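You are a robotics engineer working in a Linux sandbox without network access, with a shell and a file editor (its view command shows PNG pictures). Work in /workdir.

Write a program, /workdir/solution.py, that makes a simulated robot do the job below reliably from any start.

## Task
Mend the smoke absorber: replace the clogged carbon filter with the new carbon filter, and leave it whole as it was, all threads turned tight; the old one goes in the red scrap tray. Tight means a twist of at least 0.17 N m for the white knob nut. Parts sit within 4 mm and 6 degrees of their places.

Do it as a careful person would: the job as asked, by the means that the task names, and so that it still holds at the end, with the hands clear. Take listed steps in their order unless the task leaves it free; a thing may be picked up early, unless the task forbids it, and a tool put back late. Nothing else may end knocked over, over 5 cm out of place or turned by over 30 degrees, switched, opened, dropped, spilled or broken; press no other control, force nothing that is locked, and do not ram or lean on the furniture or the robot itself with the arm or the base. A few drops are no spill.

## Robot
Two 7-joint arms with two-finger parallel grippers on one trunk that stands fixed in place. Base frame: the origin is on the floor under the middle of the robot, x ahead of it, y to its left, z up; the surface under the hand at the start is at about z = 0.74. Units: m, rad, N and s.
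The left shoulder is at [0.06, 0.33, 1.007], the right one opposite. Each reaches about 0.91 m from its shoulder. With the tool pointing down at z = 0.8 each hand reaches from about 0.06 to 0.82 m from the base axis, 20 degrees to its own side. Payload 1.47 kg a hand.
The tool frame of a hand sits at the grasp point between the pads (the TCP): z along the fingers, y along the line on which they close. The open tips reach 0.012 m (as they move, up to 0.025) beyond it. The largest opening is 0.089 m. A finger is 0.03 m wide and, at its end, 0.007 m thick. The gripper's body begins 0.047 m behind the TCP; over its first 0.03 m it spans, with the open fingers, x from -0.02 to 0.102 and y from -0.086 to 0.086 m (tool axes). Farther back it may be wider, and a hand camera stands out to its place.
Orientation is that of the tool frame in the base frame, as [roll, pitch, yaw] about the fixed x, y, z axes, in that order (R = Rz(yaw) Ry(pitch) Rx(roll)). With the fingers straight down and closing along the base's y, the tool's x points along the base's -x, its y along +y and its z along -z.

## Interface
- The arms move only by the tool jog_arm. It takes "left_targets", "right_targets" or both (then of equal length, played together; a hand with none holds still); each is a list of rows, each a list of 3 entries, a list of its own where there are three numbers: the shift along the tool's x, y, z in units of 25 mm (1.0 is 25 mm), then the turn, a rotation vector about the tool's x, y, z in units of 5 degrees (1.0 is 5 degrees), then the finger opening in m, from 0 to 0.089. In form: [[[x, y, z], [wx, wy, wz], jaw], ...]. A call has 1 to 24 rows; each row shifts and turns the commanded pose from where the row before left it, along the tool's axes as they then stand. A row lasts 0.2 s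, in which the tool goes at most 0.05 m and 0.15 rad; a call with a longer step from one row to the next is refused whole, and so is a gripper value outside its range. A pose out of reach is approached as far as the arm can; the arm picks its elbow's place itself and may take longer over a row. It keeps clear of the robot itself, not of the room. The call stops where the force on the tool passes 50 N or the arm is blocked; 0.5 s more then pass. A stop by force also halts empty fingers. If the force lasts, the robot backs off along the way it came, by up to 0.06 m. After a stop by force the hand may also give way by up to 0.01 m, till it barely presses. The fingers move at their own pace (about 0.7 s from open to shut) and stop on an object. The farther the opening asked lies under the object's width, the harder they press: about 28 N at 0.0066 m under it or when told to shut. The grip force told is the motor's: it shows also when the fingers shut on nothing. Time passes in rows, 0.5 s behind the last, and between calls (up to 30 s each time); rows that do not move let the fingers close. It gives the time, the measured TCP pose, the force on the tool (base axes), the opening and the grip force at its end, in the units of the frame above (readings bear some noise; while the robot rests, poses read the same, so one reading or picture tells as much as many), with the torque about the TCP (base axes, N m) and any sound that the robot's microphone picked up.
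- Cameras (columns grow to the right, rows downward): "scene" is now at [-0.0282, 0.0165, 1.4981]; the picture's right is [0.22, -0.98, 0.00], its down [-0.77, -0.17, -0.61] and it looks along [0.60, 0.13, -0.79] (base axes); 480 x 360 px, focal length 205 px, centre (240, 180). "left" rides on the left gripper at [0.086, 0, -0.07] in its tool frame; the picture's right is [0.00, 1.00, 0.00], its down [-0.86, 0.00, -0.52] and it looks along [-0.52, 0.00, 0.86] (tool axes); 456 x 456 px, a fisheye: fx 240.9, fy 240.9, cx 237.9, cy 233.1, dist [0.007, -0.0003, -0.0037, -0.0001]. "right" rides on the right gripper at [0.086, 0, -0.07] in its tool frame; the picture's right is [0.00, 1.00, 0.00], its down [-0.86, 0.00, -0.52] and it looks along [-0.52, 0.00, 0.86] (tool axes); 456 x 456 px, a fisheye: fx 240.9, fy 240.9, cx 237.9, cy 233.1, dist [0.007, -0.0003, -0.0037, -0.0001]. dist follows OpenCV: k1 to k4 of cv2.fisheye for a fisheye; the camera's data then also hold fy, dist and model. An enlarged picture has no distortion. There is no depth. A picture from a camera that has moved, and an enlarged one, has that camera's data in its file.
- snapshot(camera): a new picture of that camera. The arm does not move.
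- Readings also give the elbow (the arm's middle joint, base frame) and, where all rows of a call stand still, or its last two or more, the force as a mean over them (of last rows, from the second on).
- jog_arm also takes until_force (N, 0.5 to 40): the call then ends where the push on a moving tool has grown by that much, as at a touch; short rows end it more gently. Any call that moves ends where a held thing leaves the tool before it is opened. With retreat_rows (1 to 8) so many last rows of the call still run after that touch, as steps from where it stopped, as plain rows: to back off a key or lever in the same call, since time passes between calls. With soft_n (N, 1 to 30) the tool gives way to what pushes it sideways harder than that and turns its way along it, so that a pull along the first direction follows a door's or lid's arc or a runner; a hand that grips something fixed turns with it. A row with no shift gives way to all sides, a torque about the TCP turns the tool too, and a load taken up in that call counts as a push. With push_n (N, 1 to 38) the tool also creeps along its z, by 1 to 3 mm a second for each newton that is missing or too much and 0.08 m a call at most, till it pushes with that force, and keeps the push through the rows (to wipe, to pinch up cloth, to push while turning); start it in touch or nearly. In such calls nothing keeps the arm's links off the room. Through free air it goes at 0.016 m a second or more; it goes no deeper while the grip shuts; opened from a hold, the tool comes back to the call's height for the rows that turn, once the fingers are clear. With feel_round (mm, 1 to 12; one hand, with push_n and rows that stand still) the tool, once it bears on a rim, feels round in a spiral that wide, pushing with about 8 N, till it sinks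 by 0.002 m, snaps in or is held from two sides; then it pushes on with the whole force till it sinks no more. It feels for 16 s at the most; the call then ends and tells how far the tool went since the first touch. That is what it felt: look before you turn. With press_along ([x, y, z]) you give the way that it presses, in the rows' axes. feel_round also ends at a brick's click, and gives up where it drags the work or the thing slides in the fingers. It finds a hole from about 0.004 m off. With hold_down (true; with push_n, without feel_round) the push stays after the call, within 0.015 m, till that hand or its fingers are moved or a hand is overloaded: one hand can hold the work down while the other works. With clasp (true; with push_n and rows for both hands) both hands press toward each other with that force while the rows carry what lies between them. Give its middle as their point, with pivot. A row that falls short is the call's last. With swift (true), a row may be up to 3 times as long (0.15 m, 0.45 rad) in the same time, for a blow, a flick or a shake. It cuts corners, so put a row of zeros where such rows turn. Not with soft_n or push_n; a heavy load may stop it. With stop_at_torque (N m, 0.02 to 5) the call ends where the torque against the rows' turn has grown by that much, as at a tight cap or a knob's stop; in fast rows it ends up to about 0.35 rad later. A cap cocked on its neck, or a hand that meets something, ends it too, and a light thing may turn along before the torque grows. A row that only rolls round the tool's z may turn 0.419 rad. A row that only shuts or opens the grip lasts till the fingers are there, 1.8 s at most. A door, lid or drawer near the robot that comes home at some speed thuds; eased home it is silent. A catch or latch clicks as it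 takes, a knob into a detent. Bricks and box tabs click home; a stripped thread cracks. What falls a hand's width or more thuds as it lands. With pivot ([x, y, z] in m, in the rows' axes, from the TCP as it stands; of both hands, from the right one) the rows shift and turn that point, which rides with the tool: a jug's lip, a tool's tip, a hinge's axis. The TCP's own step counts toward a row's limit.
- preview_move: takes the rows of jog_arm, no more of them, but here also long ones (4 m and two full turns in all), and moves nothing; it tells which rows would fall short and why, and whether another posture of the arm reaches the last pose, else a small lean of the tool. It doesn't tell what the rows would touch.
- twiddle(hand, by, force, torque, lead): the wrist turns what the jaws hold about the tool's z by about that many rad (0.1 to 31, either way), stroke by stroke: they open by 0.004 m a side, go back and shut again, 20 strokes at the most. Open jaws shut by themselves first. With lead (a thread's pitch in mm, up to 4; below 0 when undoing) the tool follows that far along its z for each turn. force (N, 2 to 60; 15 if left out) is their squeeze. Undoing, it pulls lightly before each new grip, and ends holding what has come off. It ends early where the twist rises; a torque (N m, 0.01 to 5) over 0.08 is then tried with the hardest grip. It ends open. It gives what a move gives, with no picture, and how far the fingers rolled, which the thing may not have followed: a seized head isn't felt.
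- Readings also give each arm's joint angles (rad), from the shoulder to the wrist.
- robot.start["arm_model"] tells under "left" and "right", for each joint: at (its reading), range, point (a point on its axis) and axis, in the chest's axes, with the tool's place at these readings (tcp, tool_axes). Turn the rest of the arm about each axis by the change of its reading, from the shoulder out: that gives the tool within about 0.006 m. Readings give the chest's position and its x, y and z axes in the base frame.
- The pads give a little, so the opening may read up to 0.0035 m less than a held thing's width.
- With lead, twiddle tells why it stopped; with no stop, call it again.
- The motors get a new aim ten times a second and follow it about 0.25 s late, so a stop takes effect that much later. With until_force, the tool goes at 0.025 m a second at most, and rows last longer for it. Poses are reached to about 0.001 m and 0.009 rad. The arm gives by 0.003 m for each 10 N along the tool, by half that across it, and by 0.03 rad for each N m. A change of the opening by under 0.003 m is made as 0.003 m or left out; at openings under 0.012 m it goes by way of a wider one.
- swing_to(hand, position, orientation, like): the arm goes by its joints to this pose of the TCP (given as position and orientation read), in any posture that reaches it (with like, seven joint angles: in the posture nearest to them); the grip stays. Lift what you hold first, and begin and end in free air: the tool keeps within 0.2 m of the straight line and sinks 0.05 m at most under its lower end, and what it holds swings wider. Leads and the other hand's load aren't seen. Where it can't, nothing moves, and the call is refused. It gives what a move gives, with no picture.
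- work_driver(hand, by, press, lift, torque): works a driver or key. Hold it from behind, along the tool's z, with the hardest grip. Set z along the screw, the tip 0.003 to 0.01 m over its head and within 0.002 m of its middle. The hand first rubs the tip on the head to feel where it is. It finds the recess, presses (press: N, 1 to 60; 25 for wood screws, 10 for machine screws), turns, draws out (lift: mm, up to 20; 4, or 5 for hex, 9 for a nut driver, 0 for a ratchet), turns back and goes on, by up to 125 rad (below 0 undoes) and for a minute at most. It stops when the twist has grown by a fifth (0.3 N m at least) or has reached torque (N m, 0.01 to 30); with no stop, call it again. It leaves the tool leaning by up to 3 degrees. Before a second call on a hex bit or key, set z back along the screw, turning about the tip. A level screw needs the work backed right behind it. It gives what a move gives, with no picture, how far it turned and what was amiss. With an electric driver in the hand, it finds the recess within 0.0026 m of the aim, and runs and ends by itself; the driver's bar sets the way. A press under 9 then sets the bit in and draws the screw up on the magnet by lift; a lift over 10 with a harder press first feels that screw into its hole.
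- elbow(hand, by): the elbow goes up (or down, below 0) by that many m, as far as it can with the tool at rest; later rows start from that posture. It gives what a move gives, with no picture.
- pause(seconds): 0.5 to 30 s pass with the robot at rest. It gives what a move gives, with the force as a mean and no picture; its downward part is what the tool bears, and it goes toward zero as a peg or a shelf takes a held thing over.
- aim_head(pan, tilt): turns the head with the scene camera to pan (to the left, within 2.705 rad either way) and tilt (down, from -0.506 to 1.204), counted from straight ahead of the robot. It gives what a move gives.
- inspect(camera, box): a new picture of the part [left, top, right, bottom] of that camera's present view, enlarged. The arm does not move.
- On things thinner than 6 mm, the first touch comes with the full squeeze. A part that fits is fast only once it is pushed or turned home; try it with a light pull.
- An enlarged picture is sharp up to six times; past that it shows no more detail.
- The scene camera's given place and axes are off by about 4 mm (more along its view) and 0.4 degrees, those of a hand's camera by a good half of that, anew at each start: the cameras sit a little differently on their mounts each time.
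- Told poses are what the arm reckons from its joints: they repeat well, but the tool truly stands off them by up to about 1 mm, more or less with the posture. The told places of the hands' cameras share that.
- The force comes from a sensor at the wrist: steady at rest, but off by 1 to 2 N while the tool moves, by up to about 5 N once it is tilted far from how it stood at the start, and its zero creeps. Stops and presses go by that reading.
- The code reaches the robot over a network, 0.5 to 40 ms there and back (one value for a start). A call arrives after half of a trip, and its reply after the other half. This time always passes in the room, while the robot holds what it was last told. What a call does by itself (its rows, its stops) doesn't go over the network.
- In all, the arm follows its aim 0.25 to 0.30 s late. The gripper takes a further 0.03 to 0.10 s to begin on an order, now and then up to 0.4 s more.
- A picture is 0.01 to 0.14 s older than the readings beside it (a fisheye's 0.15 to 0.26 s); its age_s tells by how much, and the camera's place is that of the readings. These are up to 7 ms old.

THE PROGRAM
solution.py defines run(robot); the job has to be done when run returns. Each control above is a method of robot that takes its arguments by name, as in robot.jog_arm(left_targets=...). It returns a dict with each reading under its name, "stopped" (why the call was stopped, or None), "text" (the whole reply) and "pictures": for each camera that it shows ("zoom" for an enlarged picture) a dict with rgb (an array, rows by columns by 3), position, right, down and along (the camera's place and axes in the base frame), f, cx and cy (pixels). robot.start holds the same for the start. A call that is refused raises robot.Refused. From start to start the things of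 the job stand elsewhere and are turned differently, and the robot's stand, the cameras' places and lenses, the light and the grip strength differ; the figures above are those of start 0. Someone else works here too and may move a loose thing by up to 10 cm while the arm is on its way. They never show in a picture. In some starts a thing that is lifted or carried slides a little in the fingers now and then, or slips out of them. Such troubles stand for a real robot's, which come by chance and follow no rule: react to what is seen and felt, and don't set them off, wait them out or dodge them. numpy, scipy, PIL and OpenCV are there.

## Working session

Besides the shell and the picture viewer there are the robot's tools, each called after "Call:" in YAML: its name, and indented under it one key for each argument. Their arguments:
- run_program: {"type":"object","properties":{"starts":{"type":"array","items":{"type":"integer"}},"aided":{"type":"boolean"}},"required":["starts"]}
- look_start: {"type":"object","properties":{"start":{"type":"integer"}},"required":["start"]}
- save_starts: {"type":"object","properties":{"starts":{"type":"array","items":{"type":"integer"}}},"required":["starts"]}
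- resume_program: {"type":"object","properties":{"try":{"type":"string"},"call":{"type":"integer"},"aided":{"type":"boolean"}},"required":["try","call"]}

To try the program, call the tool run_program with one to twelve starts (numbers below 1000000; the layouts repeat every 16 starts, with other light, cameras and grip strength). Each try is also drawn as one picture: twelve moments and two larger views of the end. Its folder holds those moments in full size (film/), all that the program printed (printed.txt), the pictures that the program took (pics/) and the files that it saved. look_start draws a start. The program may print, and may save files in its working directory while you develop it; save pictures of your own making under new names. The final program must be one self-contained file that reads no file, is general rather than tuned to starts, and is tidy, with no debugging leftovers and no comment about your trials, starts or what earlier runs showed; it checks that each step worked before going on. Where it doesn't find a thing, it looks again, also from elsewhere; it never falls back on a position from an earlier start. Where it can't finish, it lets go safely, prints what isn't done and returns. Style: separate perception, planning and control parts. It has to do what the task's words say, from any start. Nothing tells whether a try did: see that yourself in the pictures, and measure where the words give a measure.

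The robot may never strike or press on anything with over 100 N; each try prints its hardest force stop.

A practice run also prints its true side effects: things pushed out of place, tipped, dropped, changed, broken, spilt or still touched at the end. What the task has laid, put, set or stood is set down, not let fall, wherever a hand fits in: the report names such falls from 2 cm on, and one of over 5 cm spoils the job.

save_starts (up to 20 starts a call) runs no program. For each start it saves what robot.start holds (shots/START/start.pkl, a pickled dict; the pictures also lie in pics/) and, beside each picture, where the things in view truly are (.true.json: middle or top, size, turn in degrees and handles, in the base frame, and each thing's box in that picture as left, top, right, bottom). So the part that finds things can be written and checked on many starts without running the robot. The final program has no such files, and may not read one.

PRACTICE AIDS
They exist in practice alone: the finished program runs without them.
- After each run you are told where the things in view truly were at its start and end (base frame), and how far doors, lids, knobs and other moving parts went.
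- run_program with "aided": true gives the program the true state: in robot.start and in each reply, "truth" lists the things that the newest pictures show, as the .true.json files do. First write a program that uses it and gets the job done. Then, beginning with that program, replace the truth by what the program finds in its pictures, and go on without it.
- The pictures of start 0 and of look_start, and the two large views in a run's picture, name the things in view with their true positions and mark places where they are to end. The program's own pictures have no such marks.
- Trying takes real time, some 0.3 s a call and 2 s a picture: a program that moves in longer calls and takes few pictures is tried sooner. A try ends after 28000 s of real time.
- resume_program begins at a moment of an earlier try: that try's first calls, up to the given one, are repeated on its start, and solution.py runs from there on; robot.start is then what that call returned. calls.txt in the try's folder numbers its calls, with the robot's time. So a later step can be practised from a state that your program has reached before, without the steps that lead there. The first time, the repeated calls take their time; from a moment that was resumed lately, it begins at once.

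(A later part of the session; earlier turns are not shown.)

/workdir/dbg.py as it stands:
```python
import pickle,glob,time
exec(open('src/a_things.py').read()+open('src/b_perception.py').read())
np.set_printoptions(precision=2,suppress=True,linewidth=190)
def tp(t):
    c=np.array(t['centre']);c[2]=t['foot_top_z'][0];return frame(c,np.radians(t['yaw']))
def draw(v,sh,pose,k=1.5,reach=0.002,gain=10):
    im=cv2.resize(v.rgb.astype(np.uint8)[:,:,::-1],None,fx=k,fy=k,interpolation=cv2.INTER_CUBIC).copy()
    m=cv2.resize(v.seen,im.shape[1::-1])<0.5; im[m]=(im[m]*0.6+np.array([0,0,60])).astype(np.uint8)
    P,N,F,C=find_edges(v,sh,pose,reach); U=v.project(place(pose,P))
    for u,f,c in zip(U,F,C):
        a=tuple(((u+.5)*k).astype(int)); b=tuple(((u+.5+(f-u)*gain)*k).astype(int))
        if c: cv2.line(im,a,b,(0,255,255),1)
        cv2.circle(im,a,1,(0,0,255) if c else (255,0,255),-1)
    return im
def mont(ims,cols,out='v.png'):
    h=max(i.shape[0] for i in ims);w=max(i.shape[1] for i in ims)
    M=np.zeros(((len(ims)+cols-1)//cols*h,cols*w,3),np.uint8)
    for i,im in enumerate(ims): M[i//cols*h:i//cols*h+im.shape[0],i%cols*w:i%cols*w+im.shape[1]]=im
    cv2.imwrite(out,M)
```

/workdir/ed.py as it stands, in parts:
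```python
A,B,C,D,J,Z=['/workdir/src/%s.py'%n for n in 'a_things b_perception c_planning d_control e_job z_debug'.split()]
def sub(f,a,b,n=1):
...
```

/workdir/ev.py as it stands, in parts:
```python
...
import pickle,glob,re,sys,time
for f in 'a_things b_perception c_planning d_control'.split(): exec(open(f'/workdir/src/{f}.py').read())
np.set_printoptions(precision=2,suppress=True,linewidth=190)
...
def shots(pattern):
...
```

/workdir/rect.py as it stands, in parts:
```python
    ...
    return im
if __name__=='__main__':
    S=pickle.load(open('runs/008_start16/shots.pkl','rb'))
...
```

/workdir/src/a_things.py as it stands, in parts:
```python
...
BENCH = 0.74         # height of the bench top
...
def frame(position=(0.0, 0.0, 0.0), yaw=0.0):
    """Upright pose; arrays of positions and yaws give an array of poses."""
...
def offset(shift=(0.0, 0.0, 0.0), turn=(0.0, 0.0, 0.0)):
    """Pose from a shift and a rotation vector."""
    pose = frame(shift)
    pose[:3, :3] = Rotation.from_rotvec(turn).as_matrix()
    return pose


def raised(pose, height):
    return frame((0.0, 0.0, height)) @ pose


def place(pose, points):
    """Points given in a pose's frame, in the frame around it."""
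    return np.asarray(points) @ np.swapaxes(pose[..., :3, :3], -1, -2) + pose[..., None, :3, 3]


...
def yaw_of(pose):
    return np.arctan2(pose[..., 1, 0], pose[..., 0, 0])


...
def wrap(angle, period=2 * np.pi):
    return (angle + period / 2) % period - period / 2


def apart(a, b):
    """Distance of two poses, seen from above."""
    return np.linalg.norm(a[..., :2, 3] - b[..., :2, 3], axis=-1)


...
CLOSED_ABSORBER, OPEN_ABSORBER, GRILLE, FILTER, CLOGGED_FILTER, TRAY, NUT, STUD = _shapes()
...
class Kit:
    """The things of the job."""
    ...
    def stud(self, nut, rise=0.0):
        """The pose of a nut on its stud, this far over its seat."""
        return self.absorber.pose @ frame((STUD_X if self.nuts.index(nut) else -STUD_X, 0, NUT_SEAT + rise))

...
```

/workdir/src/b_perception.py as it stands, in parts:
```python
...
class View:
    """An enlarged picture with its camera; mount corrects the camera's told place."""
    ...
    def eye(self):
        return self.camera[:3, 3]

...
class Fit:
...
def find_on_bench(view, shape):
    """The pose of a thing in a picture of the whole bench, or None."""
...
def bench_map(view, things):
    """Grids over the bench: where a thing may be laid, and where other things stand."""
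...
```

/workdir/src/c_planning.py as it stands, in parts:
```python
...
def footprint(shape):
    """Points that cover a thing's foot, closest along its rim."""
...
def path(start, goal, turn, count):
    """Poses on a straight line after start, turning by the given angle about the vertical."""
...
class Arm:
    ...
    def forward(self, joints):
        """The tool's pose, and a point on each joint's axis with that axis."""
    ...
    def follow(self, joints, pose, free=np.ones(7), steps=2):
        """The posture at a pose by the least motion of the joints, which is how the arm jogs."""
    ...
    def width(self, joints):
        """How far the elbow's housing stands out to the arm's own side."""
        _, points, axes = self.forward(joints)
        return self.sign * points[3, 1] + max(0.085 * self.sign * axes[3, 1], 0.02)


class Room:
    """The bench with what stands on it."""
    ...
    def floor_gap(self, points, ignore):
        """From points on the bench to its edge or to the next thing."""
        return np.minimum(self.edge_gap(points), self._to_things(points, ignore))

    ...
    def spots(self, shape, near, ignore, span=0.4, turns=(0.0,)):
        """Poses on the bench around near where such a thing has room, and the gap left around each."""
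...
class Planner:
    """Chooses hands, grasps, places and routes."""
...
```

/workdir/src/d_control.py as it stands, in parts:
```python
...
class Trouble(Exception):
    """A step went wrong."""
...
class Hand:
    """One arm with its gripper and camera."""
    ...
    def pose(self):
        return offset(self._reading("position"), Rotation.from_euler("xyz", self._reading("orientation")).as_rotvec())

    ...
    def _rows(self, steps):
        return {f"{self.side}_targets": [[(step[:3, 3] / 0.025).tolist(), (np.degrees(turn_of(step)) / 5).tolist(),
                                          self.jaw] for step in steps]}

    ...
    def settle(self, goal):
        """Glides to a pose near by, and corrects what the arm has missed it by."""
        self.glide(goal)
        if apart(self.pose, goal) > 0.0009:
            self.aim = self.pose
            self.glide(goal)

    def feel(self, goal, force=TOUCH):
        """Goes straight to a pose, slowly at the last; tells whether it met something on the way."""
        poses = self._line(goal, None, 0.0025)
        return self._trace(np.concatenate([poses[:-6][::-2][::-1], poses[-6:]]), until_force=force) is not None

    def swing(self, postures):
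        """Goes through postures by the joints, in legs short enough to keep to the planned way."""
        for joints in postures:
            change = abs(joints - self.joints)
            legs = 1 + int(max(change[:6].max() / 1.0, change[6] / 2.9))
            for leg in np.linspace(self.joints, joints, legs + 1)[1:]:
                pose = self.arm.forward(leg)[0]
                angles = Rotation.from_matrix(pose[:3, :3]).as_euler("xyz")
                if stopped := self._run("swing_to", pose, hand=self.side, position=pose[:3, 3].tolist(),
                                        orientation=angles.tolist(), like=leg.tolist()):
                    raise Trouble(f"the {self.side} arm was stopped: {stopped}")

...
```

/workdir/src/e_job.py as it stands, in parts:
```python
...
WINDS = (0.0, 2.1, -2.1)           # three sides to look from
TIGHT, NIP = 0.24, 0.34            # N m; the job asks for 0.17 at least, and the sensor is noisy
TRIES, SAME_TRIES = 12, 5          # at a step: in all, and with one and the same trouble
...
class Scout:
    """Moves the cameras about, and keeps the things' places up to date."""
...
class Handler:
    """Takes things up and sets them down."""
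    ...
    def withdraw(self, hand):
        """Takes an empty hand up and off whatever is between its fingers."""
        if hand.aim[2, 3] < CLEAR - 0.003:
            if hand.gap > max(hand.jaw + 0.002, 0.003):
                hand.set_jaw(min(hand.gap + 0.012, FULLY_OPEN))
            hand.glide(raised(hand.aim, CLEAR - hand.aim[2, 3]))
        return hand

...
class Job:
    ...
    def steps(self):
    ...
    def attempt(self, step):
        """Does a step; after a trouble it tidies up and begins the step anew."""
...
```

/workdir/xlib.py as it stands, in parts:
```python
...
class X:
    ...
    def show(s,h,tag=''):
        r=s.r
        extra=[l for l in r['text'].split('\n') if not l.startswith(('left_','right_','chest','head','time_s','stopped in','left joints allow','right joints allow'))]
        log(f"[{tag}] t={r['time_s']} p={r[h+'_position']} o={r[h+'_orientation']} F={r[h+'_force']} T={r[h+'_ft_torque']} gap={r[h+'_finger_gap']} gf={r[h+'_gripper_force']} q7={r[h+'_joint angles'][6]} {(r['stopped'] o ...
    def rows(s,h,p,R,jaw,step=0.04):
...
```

```bash
cd /workdir && sed -i 's/TIGHT, NIP = 0.24, 0.34 /TIGHT, NIP = 0.24, 0.32 /' src/e_job.py && cat t_plan.py | head -70; python - <<'E'
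import pickle,json,numpy as np
for s in range(16):
    T={}
    for c in ['scene','left','right']:
        for t in json.load(open(f'shots/{s}/pics/000_{c}.true.json'))['things']:
            if 'centre' in t: T.setdefault(t['name'],{})[tuple(t['centre'][:2])]=t['yaw']
    print(s,*[f"{k[:4]}:{list(T.get(k,{}).items())}" for k in ('smoke absorber','new carbon filter','scrap tray','leaflet')])
E
```

```text
exec(open('dbg.py').read()+open('src/c_planning.py').read())
ims=[]
for d in sorted(glob.glob('runs/00[79]*'),key=lambda d:d[-2:]):
    s=pickle.load(open(d+'/shots.pkl','rb'))[1]; v=View(s['pic']); st=pickle.load(open(f'shots/{int(d[-2:])-16}/start.pkl','rb'))
    th=[Thing(n,sh,search(v,sh,frame((0.65,0,BENCH)),0.45,3)[0][1]) for n,sh in(('a',CLOSED_ABSORBER),('t',TRAY),('f',FILTER))]
    a,t,f=th; f.pose=along_tab(v,fit_outline([v],FILTER,f.pose,RESTING).pose)
    free,cl=bench_map(v,th); room=Room(free,cl,a.pose[:2,3].copy(),th); pl=Planner({k:Arm(k,st) for k in SIDES},room)
    im=np.zeros(free.shape+(3,),np.uint8); im[free]=(60,110,60); im[cl]=(200,200,200); K=2.5; im=cv2.resize(im,None,fx=K,fy=K,interpolation=cv2.INTER_NEAREST)
    def poly(sh,pose,col):
        P=place(pose,sh.outline.corners)[:,:2]; cv2.polylines(im,[cv2.convexHull((((P-MAP_CENTRE)/MAP_STEP+MAP_CELLS+.5)*K).astype(np.int32))],True,col,1)
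    for x,c in zip(th,((255,120,0),(0,0,255),(0,0,0))): poly(x.shape,x.pose,c)
    t0=time.time(); w=pl.work_pose(a,t,f); o=f'{d[-2:]} {time.time()-t0:.1f}s '
    def say(p): return 'NONE' if p is None else f"{p.side[0]} l{np.degrees(np.arccos(-p.grasp[2,2])):.0f} c{p.cost:.1f}"
    if w is not None:
        o+=f"d{apart(w,a.pose)*100:.0f}cm {np.degrees(wrap(yaw_of(w)-yaw_of(a.pose))):.0f}deg shift {say(pl.transfer(a,Goals(w[None],np.zeros(1))))}"
        a.pose=w; poly(a.shape,w,(255,255,0))
        g=Thing('g',GRILLE,raised(w,BODY_TOP),a); p=pl.transfer(g,pl.spots_for(g)); o+=' | grille '+say(p); g.pose=p.goal; g.holder=None; th.append(g); poly(GRILLE,g.pose,(0,255,255))
        for e in(-1,1):
            n=Thing('n',NUT,w@frame((e*STUD_X,0,NUT_SEAT)),a); c={k:pl.wrench_costs(k,n.pose[None])[0] for k in SIDES}; k=min(c,key=c.get)
            p=pl.transfer(n,pl.spots_for(n),[k]); o+=f' | nut w{c[k]:.1f} '+say(p)
            if p: n.pose=p.goal;n.holder=None;th.append(n);poly(NUT,n.pose,(255,255,255))
        old=Thing('o',FILTER,raised(w,FILTER_SEAT),a); o+=' | old '+say(pl.transfer(old,tray_goals(t)))+' | new '+say(pl.transfer(f,pocket_goals(a)))
    print(o); im=np.rot90(im[::-1],1)[140:500,90:450].copy(); cv2.putText(im,d[-2:],(3,15),0,0.5,(0,255,255)); ims.append(im)
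mont(ims,4)
0 smok:[((0.645, 0.165), 59.0)] new :[((0.441, -0.012), 164.0)] scra:[((0.427, 0.171), -5.0)] leaf:[((0.515, 0.44), -6.0)]
1 smok:[((0.684, -0.016), 35.0)] new :[((0.446, -0.105), 12.0)] scra:[((0.4, 0.085), 0.0)] leaf:[((0.647, 0.345), 3.0)]
2 smok:[((0.696, -0.044), -53.0)] new :[((0.438, -0.094), -102.0)] scra:[((0.45, 0.085), 0.0)] leaf:[((0.622, 0.32), 1.0)]
3 smok:[((0.671, 0.12), 0.0)] new :[((0.454, -0.064), 132.0)] scra:[] leaf:[((0.683, 0.325), 5.0)]
4 smok:[((0.698, 0.046), 52.0)] new :[((0.489, -0.107), -23.0)] scra:[((0.45, 0.085), 0.0)] leaf:[((0.675, 0.324), 10.0)]
5 smok:[((0.681, -0.047), -16.0)] new :[((0.45, -0.099), 69.0)] scra:[((0.45, 0.085), 0.0)] leaf:[((0.717, 0.32), 6.0)]
6 smok:[((0.669, 0.042), 30.0)] new :[((0.403, -0.105), 113.0)] scra:[((0.4, 0.085), 0.0)] leaf:[((0.557, 0.344), 5.0)]
7 smok:[((0.669, 0.074), 26.0)] new :[((0.407, -0.11), 10.0)] scra:[((0.4, 0.085), 0.0)] leaf:[((0.564, 0.347), -2.0)]
8 smok:[((0.702, -0.13), -68.0)] new :[((0.579, 0.229), -83.0)] scra:[] leaf:[]
9 smok:[((0.682, 0.062), -5.0)] new :[((0.486, -0.11), 170.0)] scra:[((0.4, 0.085), 0.0)] leaf:[((0.625, 0.364), 1.0)]
10 smok:[((0.679, -0.048), -19.0)] new :[((0.674, 0.138), 4.0)] scra:[((0.372, -0.07), 87.0)] leaf:[((0.595, 0.349), 6.0)]
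11 smok:[((0.681, 0.117), -31.0)] new :[((0.431, -0.092), -15.0)] scra:[((0.4, 0.085), 0.0)] leaf:[((0.523, 0.34), 0.0)]
12 smok:[((0.633, 0.123), 4.0)] new :[((0.621, -0.118), -77.0)] scra:[((0.4, 0.085), 0.0)] leaf:[((0.671, 0.327), 4.0)]
13 smok:[((0.692, 0.005), -23.0)] new :[((0.452, -0.103), 121.0)] scra:[((0.4, 0.085), 0.0)] leaf:[((0.607, 0.339), 8.0)]
14 smok:[((0.694, 0.04), 32.0)] new :[((0.43, -0.125), 173.0)] scra:[((0.451, 0.072), 2.0)] leaf:[((0.618, 0.334), -9.0)]
15 smok:[((0.651, 0.161), 3.0)] new :[((0.696, -0.064), -89.0)] scra:[((0.434, -0.001), 16.0)] leaf:[((0.65, 0.371), 1.0)]
```

```bash
cd /workdir && cat > dry.py <<'E'
"""Kinematic dry run of the whole job on made-up layouts (no perception, no contact)."""
import pickle,glob,sys,time,traceback,os
for f in 'a_things b_perception c_planning d_control e_job'.split(): exec(compile(open(f'/workdir/src/{f}.py').read(),f,'exec'))
np.set_printoptions(precision=3,suppress=True,linewidth=190)
if not os.path.exists('maps.pkl'):
    M={}
    for n in range(32,48):
        d=sorted(glob.glob(f'runs/0*_start{n}'))[-1]; v=View(pickle.load(open(d+'/shots.pkl','rb'))[0]['pic']); kit=Kit()
        for t in kit.loose: t.pose=find_on_bench(v,t.shape)
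        M[n-32]=bench_map(v,kit.loose)
    pickle.dump(M,open('maps.pkl','wb'))
M=pickle.load(open('maps.pkl','rb')); G={}
class Robot:
    class Refused(Exception): pass
def init_state(h):
    h._q=np.array(h.rig.readings[h.side+'_joint angles']); h._p=h.arm.forward(h._q)[0]
_hi=Hand.__init__
def hi(self,rig,side):
    self._p=np.eye(4); _hi(self,rig,side); init_state(self); self.aim=self._p
Hand.__init__=hi
Hand.pose=property(lambda s:s._p); Hand.joints=property(lambda s:s._q); Hand.gap=property(lambda s:s.load.shape.grip if s.load else s.jaw)
def note(x): G['notes'][x]=G['notes'].get(x,0)+1
def _run(self,control,aim,**a):
    if control=='swing_to':
        self._q=np.array(a['like']); 
        if not ((self._q>self.arm.limits[:,0])&(self._q<self.arm.limits[:,1])).all(): note('swing limits')
    elif control=='jog_arm':
        p=self.aim
        for s,w,_ in a[self.side+'_targets']:
            p=p@offset(np.array(s)*.025,np.radians(np.array(w)*5)); self._q=self.arm.follow(self._q,p,steps=3)
            q=np.clip(self._q,*self.arm.limits.T)
            if abs(q-self._q).max()>0.02: note('limit j%d'%abs(q-self._q).argmax())
            if np.linalg.norm(self.arm.forward(self._q)[0][:3,3]-p[:3,3])>0.004: note('short')
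    if aim is not None: self._p=self.aim=aim
    if self.load: self.load.pose=self.load_pose
    G['width']=max(G['width'],self.arm.width(self._q)) if G['job'].scout.room else 0
Hand._run=_run; Hand.grips=lambda s,sh:True; Hand.tighten=lambda s,t,a:0.0
Hand.pulls_free=lambda s:s.load is None
def lower(self,hand,goal,snug=None):
    t=goal@np.linalg.inv(hand.hold); hand.settle(raised(t,hand.aim[2,3]-t[2,3])); hand.feel(t); return True
Handler.lower=lower
Job.check_seat=lambda s,h,n:(s.handler.withdraw(h),setattr(n,'pose',s.kit.stud(n)))
Scout.sight=lambda s,h,t:True; Scout.check_hold=lambda s,h:0.0; Scout.measure_stud=lambda s,h,st:st
def oriented(v,s,p): return p
def fit_outline(v,s,p,*a): return Fit(p,np.eye(4),1,99)
def survey(self):
    self.room=Room(*G['map'],self.kit); self.planner=Planner({k:h.arm for k,h in self.hands.items()},self.room)
Scout.survey=survey
_take=Hand.take
def take(self,thing,grasp):
    r=G['rng']; room=G['job'].scout.room
    if thing.holder is None and thing.shape is not CLOSED_ABSORBER and not G.get('moved') and r.random()<G['pm']:
        P,g=room.spots(thing.shape,thing.pose,(thing,),0.1); d=apart(P,thing.pose); P=P[(d>0.05)&(d<0.1)&(g>0.008)]
        if len(P):
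            G['moved']=thing.name; thing.pose=P[r.integers(len(P))]; raise Trouble('moved')
    _take(self,thing,grasp)
Hand.take=take
def layout(seed):
    r=np.random.default_rng(seed); k=int(r.integers(16)); st=pickle.load(open(f'shots/{k}/start.pkl','rb'))
    G.clear(); G.update(rng=r,map=M[k],notes={},width=0,pm=0.2); rb=Robot(); rb.start=st
    job=G['job']=Job(rb); kit=job.kit
    for t in kit.loose: t.lost=True
    room=Room(*G['map'],kit)
    def put(t,gen):
        for _ in range(400):
            p=gen()
            if room.floor_gap(place(p,footprint(t.shape)),(t,)).min()>0.012: t.pose=p; t.lost=False; return True
    ok=put(kit.absorber,lambda:frame((r.uniform(.62,.71),r.uniform(-.14,.17),BENCH),r.uniform(-1.25,1.25)))
    xs=(.57,.79) if k==8 else (.36,.72)
    ok=ok and put(kit.new_filter,lambda:frame((r.uniform(*xs),r.uniform(-.2,.25),BENCH),r.uniform(-3.14,3.14)))
    ok=ok and put(kit.tray,lambda:frame((r.uniform(*xs),r.uniform(-.2,.25),BENCH),r.uniform(-3.14,3.14)))
    return (job,k) if ok else (None,k)
def one(seed,verbose=False):
    job,k=layout(seed)
    if not job: return
    kit=job.kit; t0=time.time(); desc=' '.join(f"{t.name[:3]}{t.pose[:2,3]}{np.degrees(yaw_of(t.pose)):.0f}" for t in kit.loose); res='ok'
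    for name,step in job.steps():
        try: job.attempt(step)
        except Trouble as t: res=f'FAIL {name}: {t}'; verbose and traceback.print_exc(); break
        except Exception as e: res=f'CRASH {name}: {e!r}'; traceback.print_exc(); break
    else:
        d=apart(job.home,kit.absorber.pose); a=abs(np.degrees(wrap(yaw_of(job.home)-yaw_of(kit.absorber.pose))))
        if d>0.045 or a>25: res=f'NOT BACK {d:.3f} {a:.0f}'
    print(seed,'map',k,res,G.get('moved',''),G['notes'] or '',f"w{G['width']:.3f} {time.time()-t0:.0f}s",desc if res!='ok' else '',flush=True)
    return job
if __name__=='__main__':
    for seed in range(*map(int,sys.argv[1:])): one(seed)
E
export OMP_NUM_THREADS=1 OPENBLAS_NUM_THREADS=1; timeout 500 python dry.py 0 6
```

```text
0 map 13 ok   w0.415 6s 
1 map 7 ok new filter  w0.415 7s 
2 map 13 ok grille  w0.419 4s 
3 map 12 ok   w0.415 5s 
4 map 11 ok   w0.415 7s 
5 map 10 ok new filter  w0.415 7s 
```

```bash
cd /workdir && ls && wc -l src/*.py && cat build.sh && cat dry.py
```

```text
build.sh
dbg.py
dry.py
e1.py
e2.py
e3.py
e4.py
e5.py
e6.py
e7.py
e8.py
ed.py
ev.py
held.py
kin.py
lg.sh
lv.sh
m.png
m_left.png
m_right.png
m_scene.png
maps.pkl
mont.py
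pics
reach.py
rec.sh
rect.py
runs
shots
showshots.py
solution.py
src
src_v1
src_v2
ss.py
start0
summ.py
t1.py
t10.py
t11.py
t12.py
t13.py
t14.py
t15.py
t2.py
t3.py
t4.py
t5.py
t6.py
t7.py
t8.py
t9.py
t_hand.py
t_nut.py
t_plan.py
t_scene.py
t_scene2.py
tints.pkl
v.png
v2.png
xlib.py
   194 src/a_things.py
   417 src/b_perception.py
   528 src/c_planning.py
   238 src/d_control.py
   592 src/e_job.py
    25 src/x_exp.py
    30 src/x_inj.py
    17 src/x_tq.py
   115 src/z_debug.py
  2156 total
#!/bin/sh
cd /workdir
cat src/a_things.py src/b_perception.py src/c_planning.py src/d_control.py src/e_job.py > solution.py
[ "$1" = dev ] && cat src/z_debug.py >> solution.py
python -c "import solution" && rm -f log.txt && wc -l solution.py
"""Kinematic dry run of the whole job on made-up layouts (no perception, no contact)."""
import pickle,glob,sys,time,traceback,os
for f in 'a_things b_perception c_planning d_control e_job'.split(): exec(compile(open(f'/workdir/src/{f}.py').read(),f,'exec'))
np.set_printoptions(precision=3,suppress=True,linewidth=190)
if not os.path.exists('maps.pkl'):
    M={}
    for n in range(32,48):
        d=sorted(glob.glob(f'runs/0*_start{n}'))[-1]; v=View(pickle.load(open(d+'/shots.pkl','rb'))[0]['pic']); kit=Kit()
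        for t in kit.loose: t.pose=find_on_bench(v,t.shape)
        M[n-32]=bench_map(v,kit.loose)
    pickle.dump(M,open('maps.pkl','wb'))
M=pickle.load(open('maps.pkl','rb')); G={}
class Robot:
    class Refused(Exception): pass
def init_state(h):
    h._q=np.array(h.rig.readings[h.side+'_joint angles']); h._p=h.arm.forward(h._q)[0]
_hi=Hand.__init__
def hi(self,rig,side):
    self._p=np.eye(4); _hi(self,rig,side); init_state(self); self.aim=self._p
Hand.__init__=hi
Hand.pose=property(lambda s:s._p); Hand.joints=property(lambda s:s._q); Hand.gap=property(lambda s:s.load.shape.grip if s.load else s.jaw)
def note(x): G['notes'][x]=G['notes'].get(x,0)+1
def _run(self,control,aim,**a):
    if control=='swing_to':
        self._q=np.array(a['like']); 
        if not ((self._q>self.arm.limits[:,0])&(self._q<self.arm.limits[:,1])).all(): note('swing limits')
    elif control=='jog_arm':
        p=self.aim
        for s,w,_ in a[self.side+'_targets']:
            p=p@offset(np.array(s)*.025,np.radians(np.array(w)*5)); self._q=self.arm.follow(self._q,p,steps=3)
            q=np.clip(self._q,*self.arm.limits.T)
            if abs(q-self._q).max()>0.02: note('limit j%d'%abs(q-self._q).argmax())
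            if np.linalg.norm(self.arm.forward(self._q)[0][:3,3]-p[:3,3])>0.004: note('short')
    if aim is not None: self._p=self.aim=aim
    if self.load: self.load.pose=self.load_pose
    G['width']=max(G['width'],self.arm.width(self._q)) if G['job'].scout.room else 0
Hand._run=_run; Hand.grips=lambda s,sh:True; Hand.tighten=lambda s,t,a:0.0
Hand.pulls_free=lambda s:s.load is None
def lower(self,hand,goal,snug=None):
    t=goal@np.linalg.inv(hand.hold); hand.settle(raised(t,hand.aim[2,3]-t[2,3])); hand.feel(t); return True
Handler.lower=lower
Job.check_seat=lambda s,h,n:(s.handler.withdraw(h),setattr(n,'pose',s.kit.stud(n)))
Scout.sight=lambda s,h,t:True; Scout.check_hold=lambda s,h:0.0; Scout.measure_stud=lambda s,h,st:st
def oriented(v,s,p): return p
def fit_outline(v,s,p,*a): return Fit(p,np.eye(4),1,99)
def survey(self):
    self.room=Room(*G['map'],self.kit); self.planner=Planner({k:h.arm for k,h in self.hands.items()},self.room)
Scout.survey=survey
_take=Hand.take
def take(self,thing,grasp):
    r=G['rng']; room=G['job'].scout.room
    if thing.holder is None and thing.shape is not CLOSED_ABSORBER and not G.get('moved') and r.random()<G['pm']:
        P,g=room.spots(thing.shape,thing.pose,(thing,),0.1); d=apart(P,thing.pose); P=P[(d>0.05)&(d<0.1)&(g>0.008)]
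        if len(P):
            G['moved']=thing.name; thing.pose=P[r.integers(len(P))]; raise Trouble('moved')
    _take(self,thing,grasp)
Hand.take=take
def layout(seed):
    r=np.random.default_rng(seed); k=int(r.integers(16)); st=pickle.load(open(f'shots/{k}/start.pkl','rb'))
    G.clear(); G.update(rng=r,map=M[k],notes={},width=0,pm=0.2); rb=Robot(); rb.start=st
    job=G['job']=Job(rb); kit=job.kit
    for t in kit.loose: t.lost=True
    room=Room(*G['map'],kit)
    def put(t,gen):
        for _ in range(400):
            p=gen()
            if room.floor_gap(place(p,footprint(t.shape)),(t,)).min()>0.012: t.pose=p; t.lost=False; return True
    ok=put(kit.absorber,lambda:frame((r.uniform(.62,.71),r.uniform(-.14,.17),BENCH),r.uniform(-1.25,1.25)))
    xs=(.57,.79) if k==8 else (.36,.72)
    ok=ok and put(kit.new_filter,lambda:frame((r.uniform(*xs),r.uniform(-.2,.25),BENCH),r.uniform(-3.14,3.14)))
    ok=ok and put(kit.tray,lambda:frame((r.uniform(*xs),r.uniform(-.2,.25),BENCH),r.uniform(-3.14,3.14)))
    return (job,k) if ok else (None,k)
def one(seed,verbose=False):
    job,k=layout(seed)
    if not job: return
    kit=job.kit; t0=time.time(); desc=' '.join(f"{t.name[:3]}{t.pose[:2,3]}{np.degrees(yaw_of(t.pose)):.0f}" for t in kit.loose); res='ok'
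    for name,step in job.steps():
        try: job.attempt(step)
        except Trouble as t: res=f'FAIL {name}: {t}'; verbose and traceback.print_exc(); break
        except Exception as e: res=f'CRASH {name}: {e!r}'; traceback.print_exc(); break
    else:
        d=apart(job.home,kit.absorber.pose); a=abs(np.degrees(wrap(yaw_of(job.home)-yaw_of(kit.absorber.pose))))
        if d>0.045 or a>25: res=f'NOT BACK {d:.3f} {a:.0f}'
    print(seed,'map',k,res,G.get('moved',''),G['notes'] or '',f"w{G['width']:.3f} {time.time()-t0:.0f}s",desc if res!='ok' else '',flush=True)
    return job
if __name__=='__main__':
    for seed in range(*map(int,sys.argv[1:])): one(seed)
```

```bash
cd /workdir && ./build.sh && nproc && (OMP_NUM_THREADS=1 timeout 560 python dry.py 6 400 2 > dry_a.txt 2>&1 &) ; OMP_NUM_THREADS=1 timeout 560 python dry.py 7 400 2 > dry_b.txt 2>&1; sleep 2; wc -l dry_a.txt dry_b.txt; cat dry_a.txt dry_b.txt | grep -v ' ok ' | head -40; cat dry_a.txt dry_b.txt | grep '{' | head -30
```

```text
1969 solution.py
2
  82 dry_a.txt
  75 dry_b.txt
 157 total
10 map 12 FAIL screw the first nut tight: there is no way to move the first nut first nut  w0.415 22s smo[ 0.696 -0.008]65 scr[ 0.476 -0.073]38 new[0.412 0.136]-130
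34 map 1 FAIL screw the second nut tight: there is no way to move the second nut second nut  w0.449 11s smo[ 0.698 -0.065]22 scr[0.503 0.069]-10 new[0.688 0.105]94
96 map 13 FAIL screw the second nut tight: there is no way to move the second nut second nut  w0.415 11s smo[0.686 0.03 ]-1 scr[ 0.435 -0.058]-80 new[0.454 0.121]122
106 map 8 FAIL fit the new filter: there is no way to move the new filter new filter  w0.415 11s smo[ 0.624 -0.102]-5 scr[0.641 0.1  ]50 new[0.789 0.2  ]138
226 map 14 FAIL screw the second nut tight: there is no way to move the second nut second nut  w0.449 8s smo[ 0.675 -0.107]-6 scr[0.704 0.093]53 new[0.509 0.059]85
27 map 0 FAIL screw the first nut tight: there is no way to move the first nut first nut  w0.429 15s smo[0.704 0.105]-70 scr[0.413 0.221]-134 new[0.522 0.091]142
37 map 2 FAIL screw the second nut tight: there is no way to move the second nut second nut  w0.415 13s smo[ 0.649 -0.   ]69 scr[ 0.439 -0.077]178 new[0.462 0.118]-156
41 map 10 FAIL fit the grille: there is no way to move the grille grille  w0.415 12s smo[ 0.696 -0.032]2 scr[ 0.436 -0.088]-23 new[0.515 0.067]171
55 map 15 FAIL fit the grille: there is no way to move the grille grille  w0.415 13s smo[ 0.698 -0.072]-39 scr[ 0.449 -0.033]104 new[0.537 0.139]73
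67 map 12 FAIL fit the grille: there is no way to move the grille grille  w0.415 9s smo[0.631 0.019]-29 scr[ 0.446 -0.079]-118 new[0.47  0.086]-118
69 map 0 FAIL screw the first nut tight: there is no way to move the first nut first nut  w0.417 20s smo[0.667 0.128]34 scr[0.408 0.222]-33 new[0.466 0.011]-77
87 map 9 FAIL fit the grille: there is no way to move the grille grille  w0.415 9s smo[ 0.691 -0.087]-3 scr[0.541 0.129]-72 new[ 0.514 -0.115]14
93 map 15 FAIL fit the grille: there is no way to move the grille grille  w0.415 10s smo[0.669 0.002]-9 scr[ 0.458 -0.042]102 new[0.519 0.144]-168
119 map 6 FAIL fit the grille: there is no way to move the grille grille  w0.403 8s smo[0.686 0.114]-51 scr[ 0.525 -0.071]-63 new[0.366 0.052]172
121 map 4 FAIL fit the grille: there is no way to move the grille grille  w0.415 8s smo[0.647 0.116]12 scr[ 0.695 -0.076]104 new[ 0.499 -0.104]-169
125 map 7 FAIL fit the grille: there is no way to move the grille grille  w0.415 12s smo[ 0.664 -0.019]-46 scr[ 0.414 -0.094]-177 new[0.396 0.151]103
139 map 7 FAIL screw the second nut tight: there is no way to move the second nut second nut  w0.415 9s smo[ 0.709 -0.087]-32 scr[0.479 0.102]-175 new[0.681 0.145]-169
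183 map 15 FAIL fit the grille: there is no way to move the grille grille  w0.415 13s smo[0.701 0.073]-60 scr[0.498 0.143]165 new[ 0.49  -0.042]16
197 map 14 FAIL screw the first nut tight: there is no way to move the first nut first nut  w0.415 17s smo[0.691 0.108]10 scr[ 0.52  -0.044]-149 new[0.44  0.147]58
```

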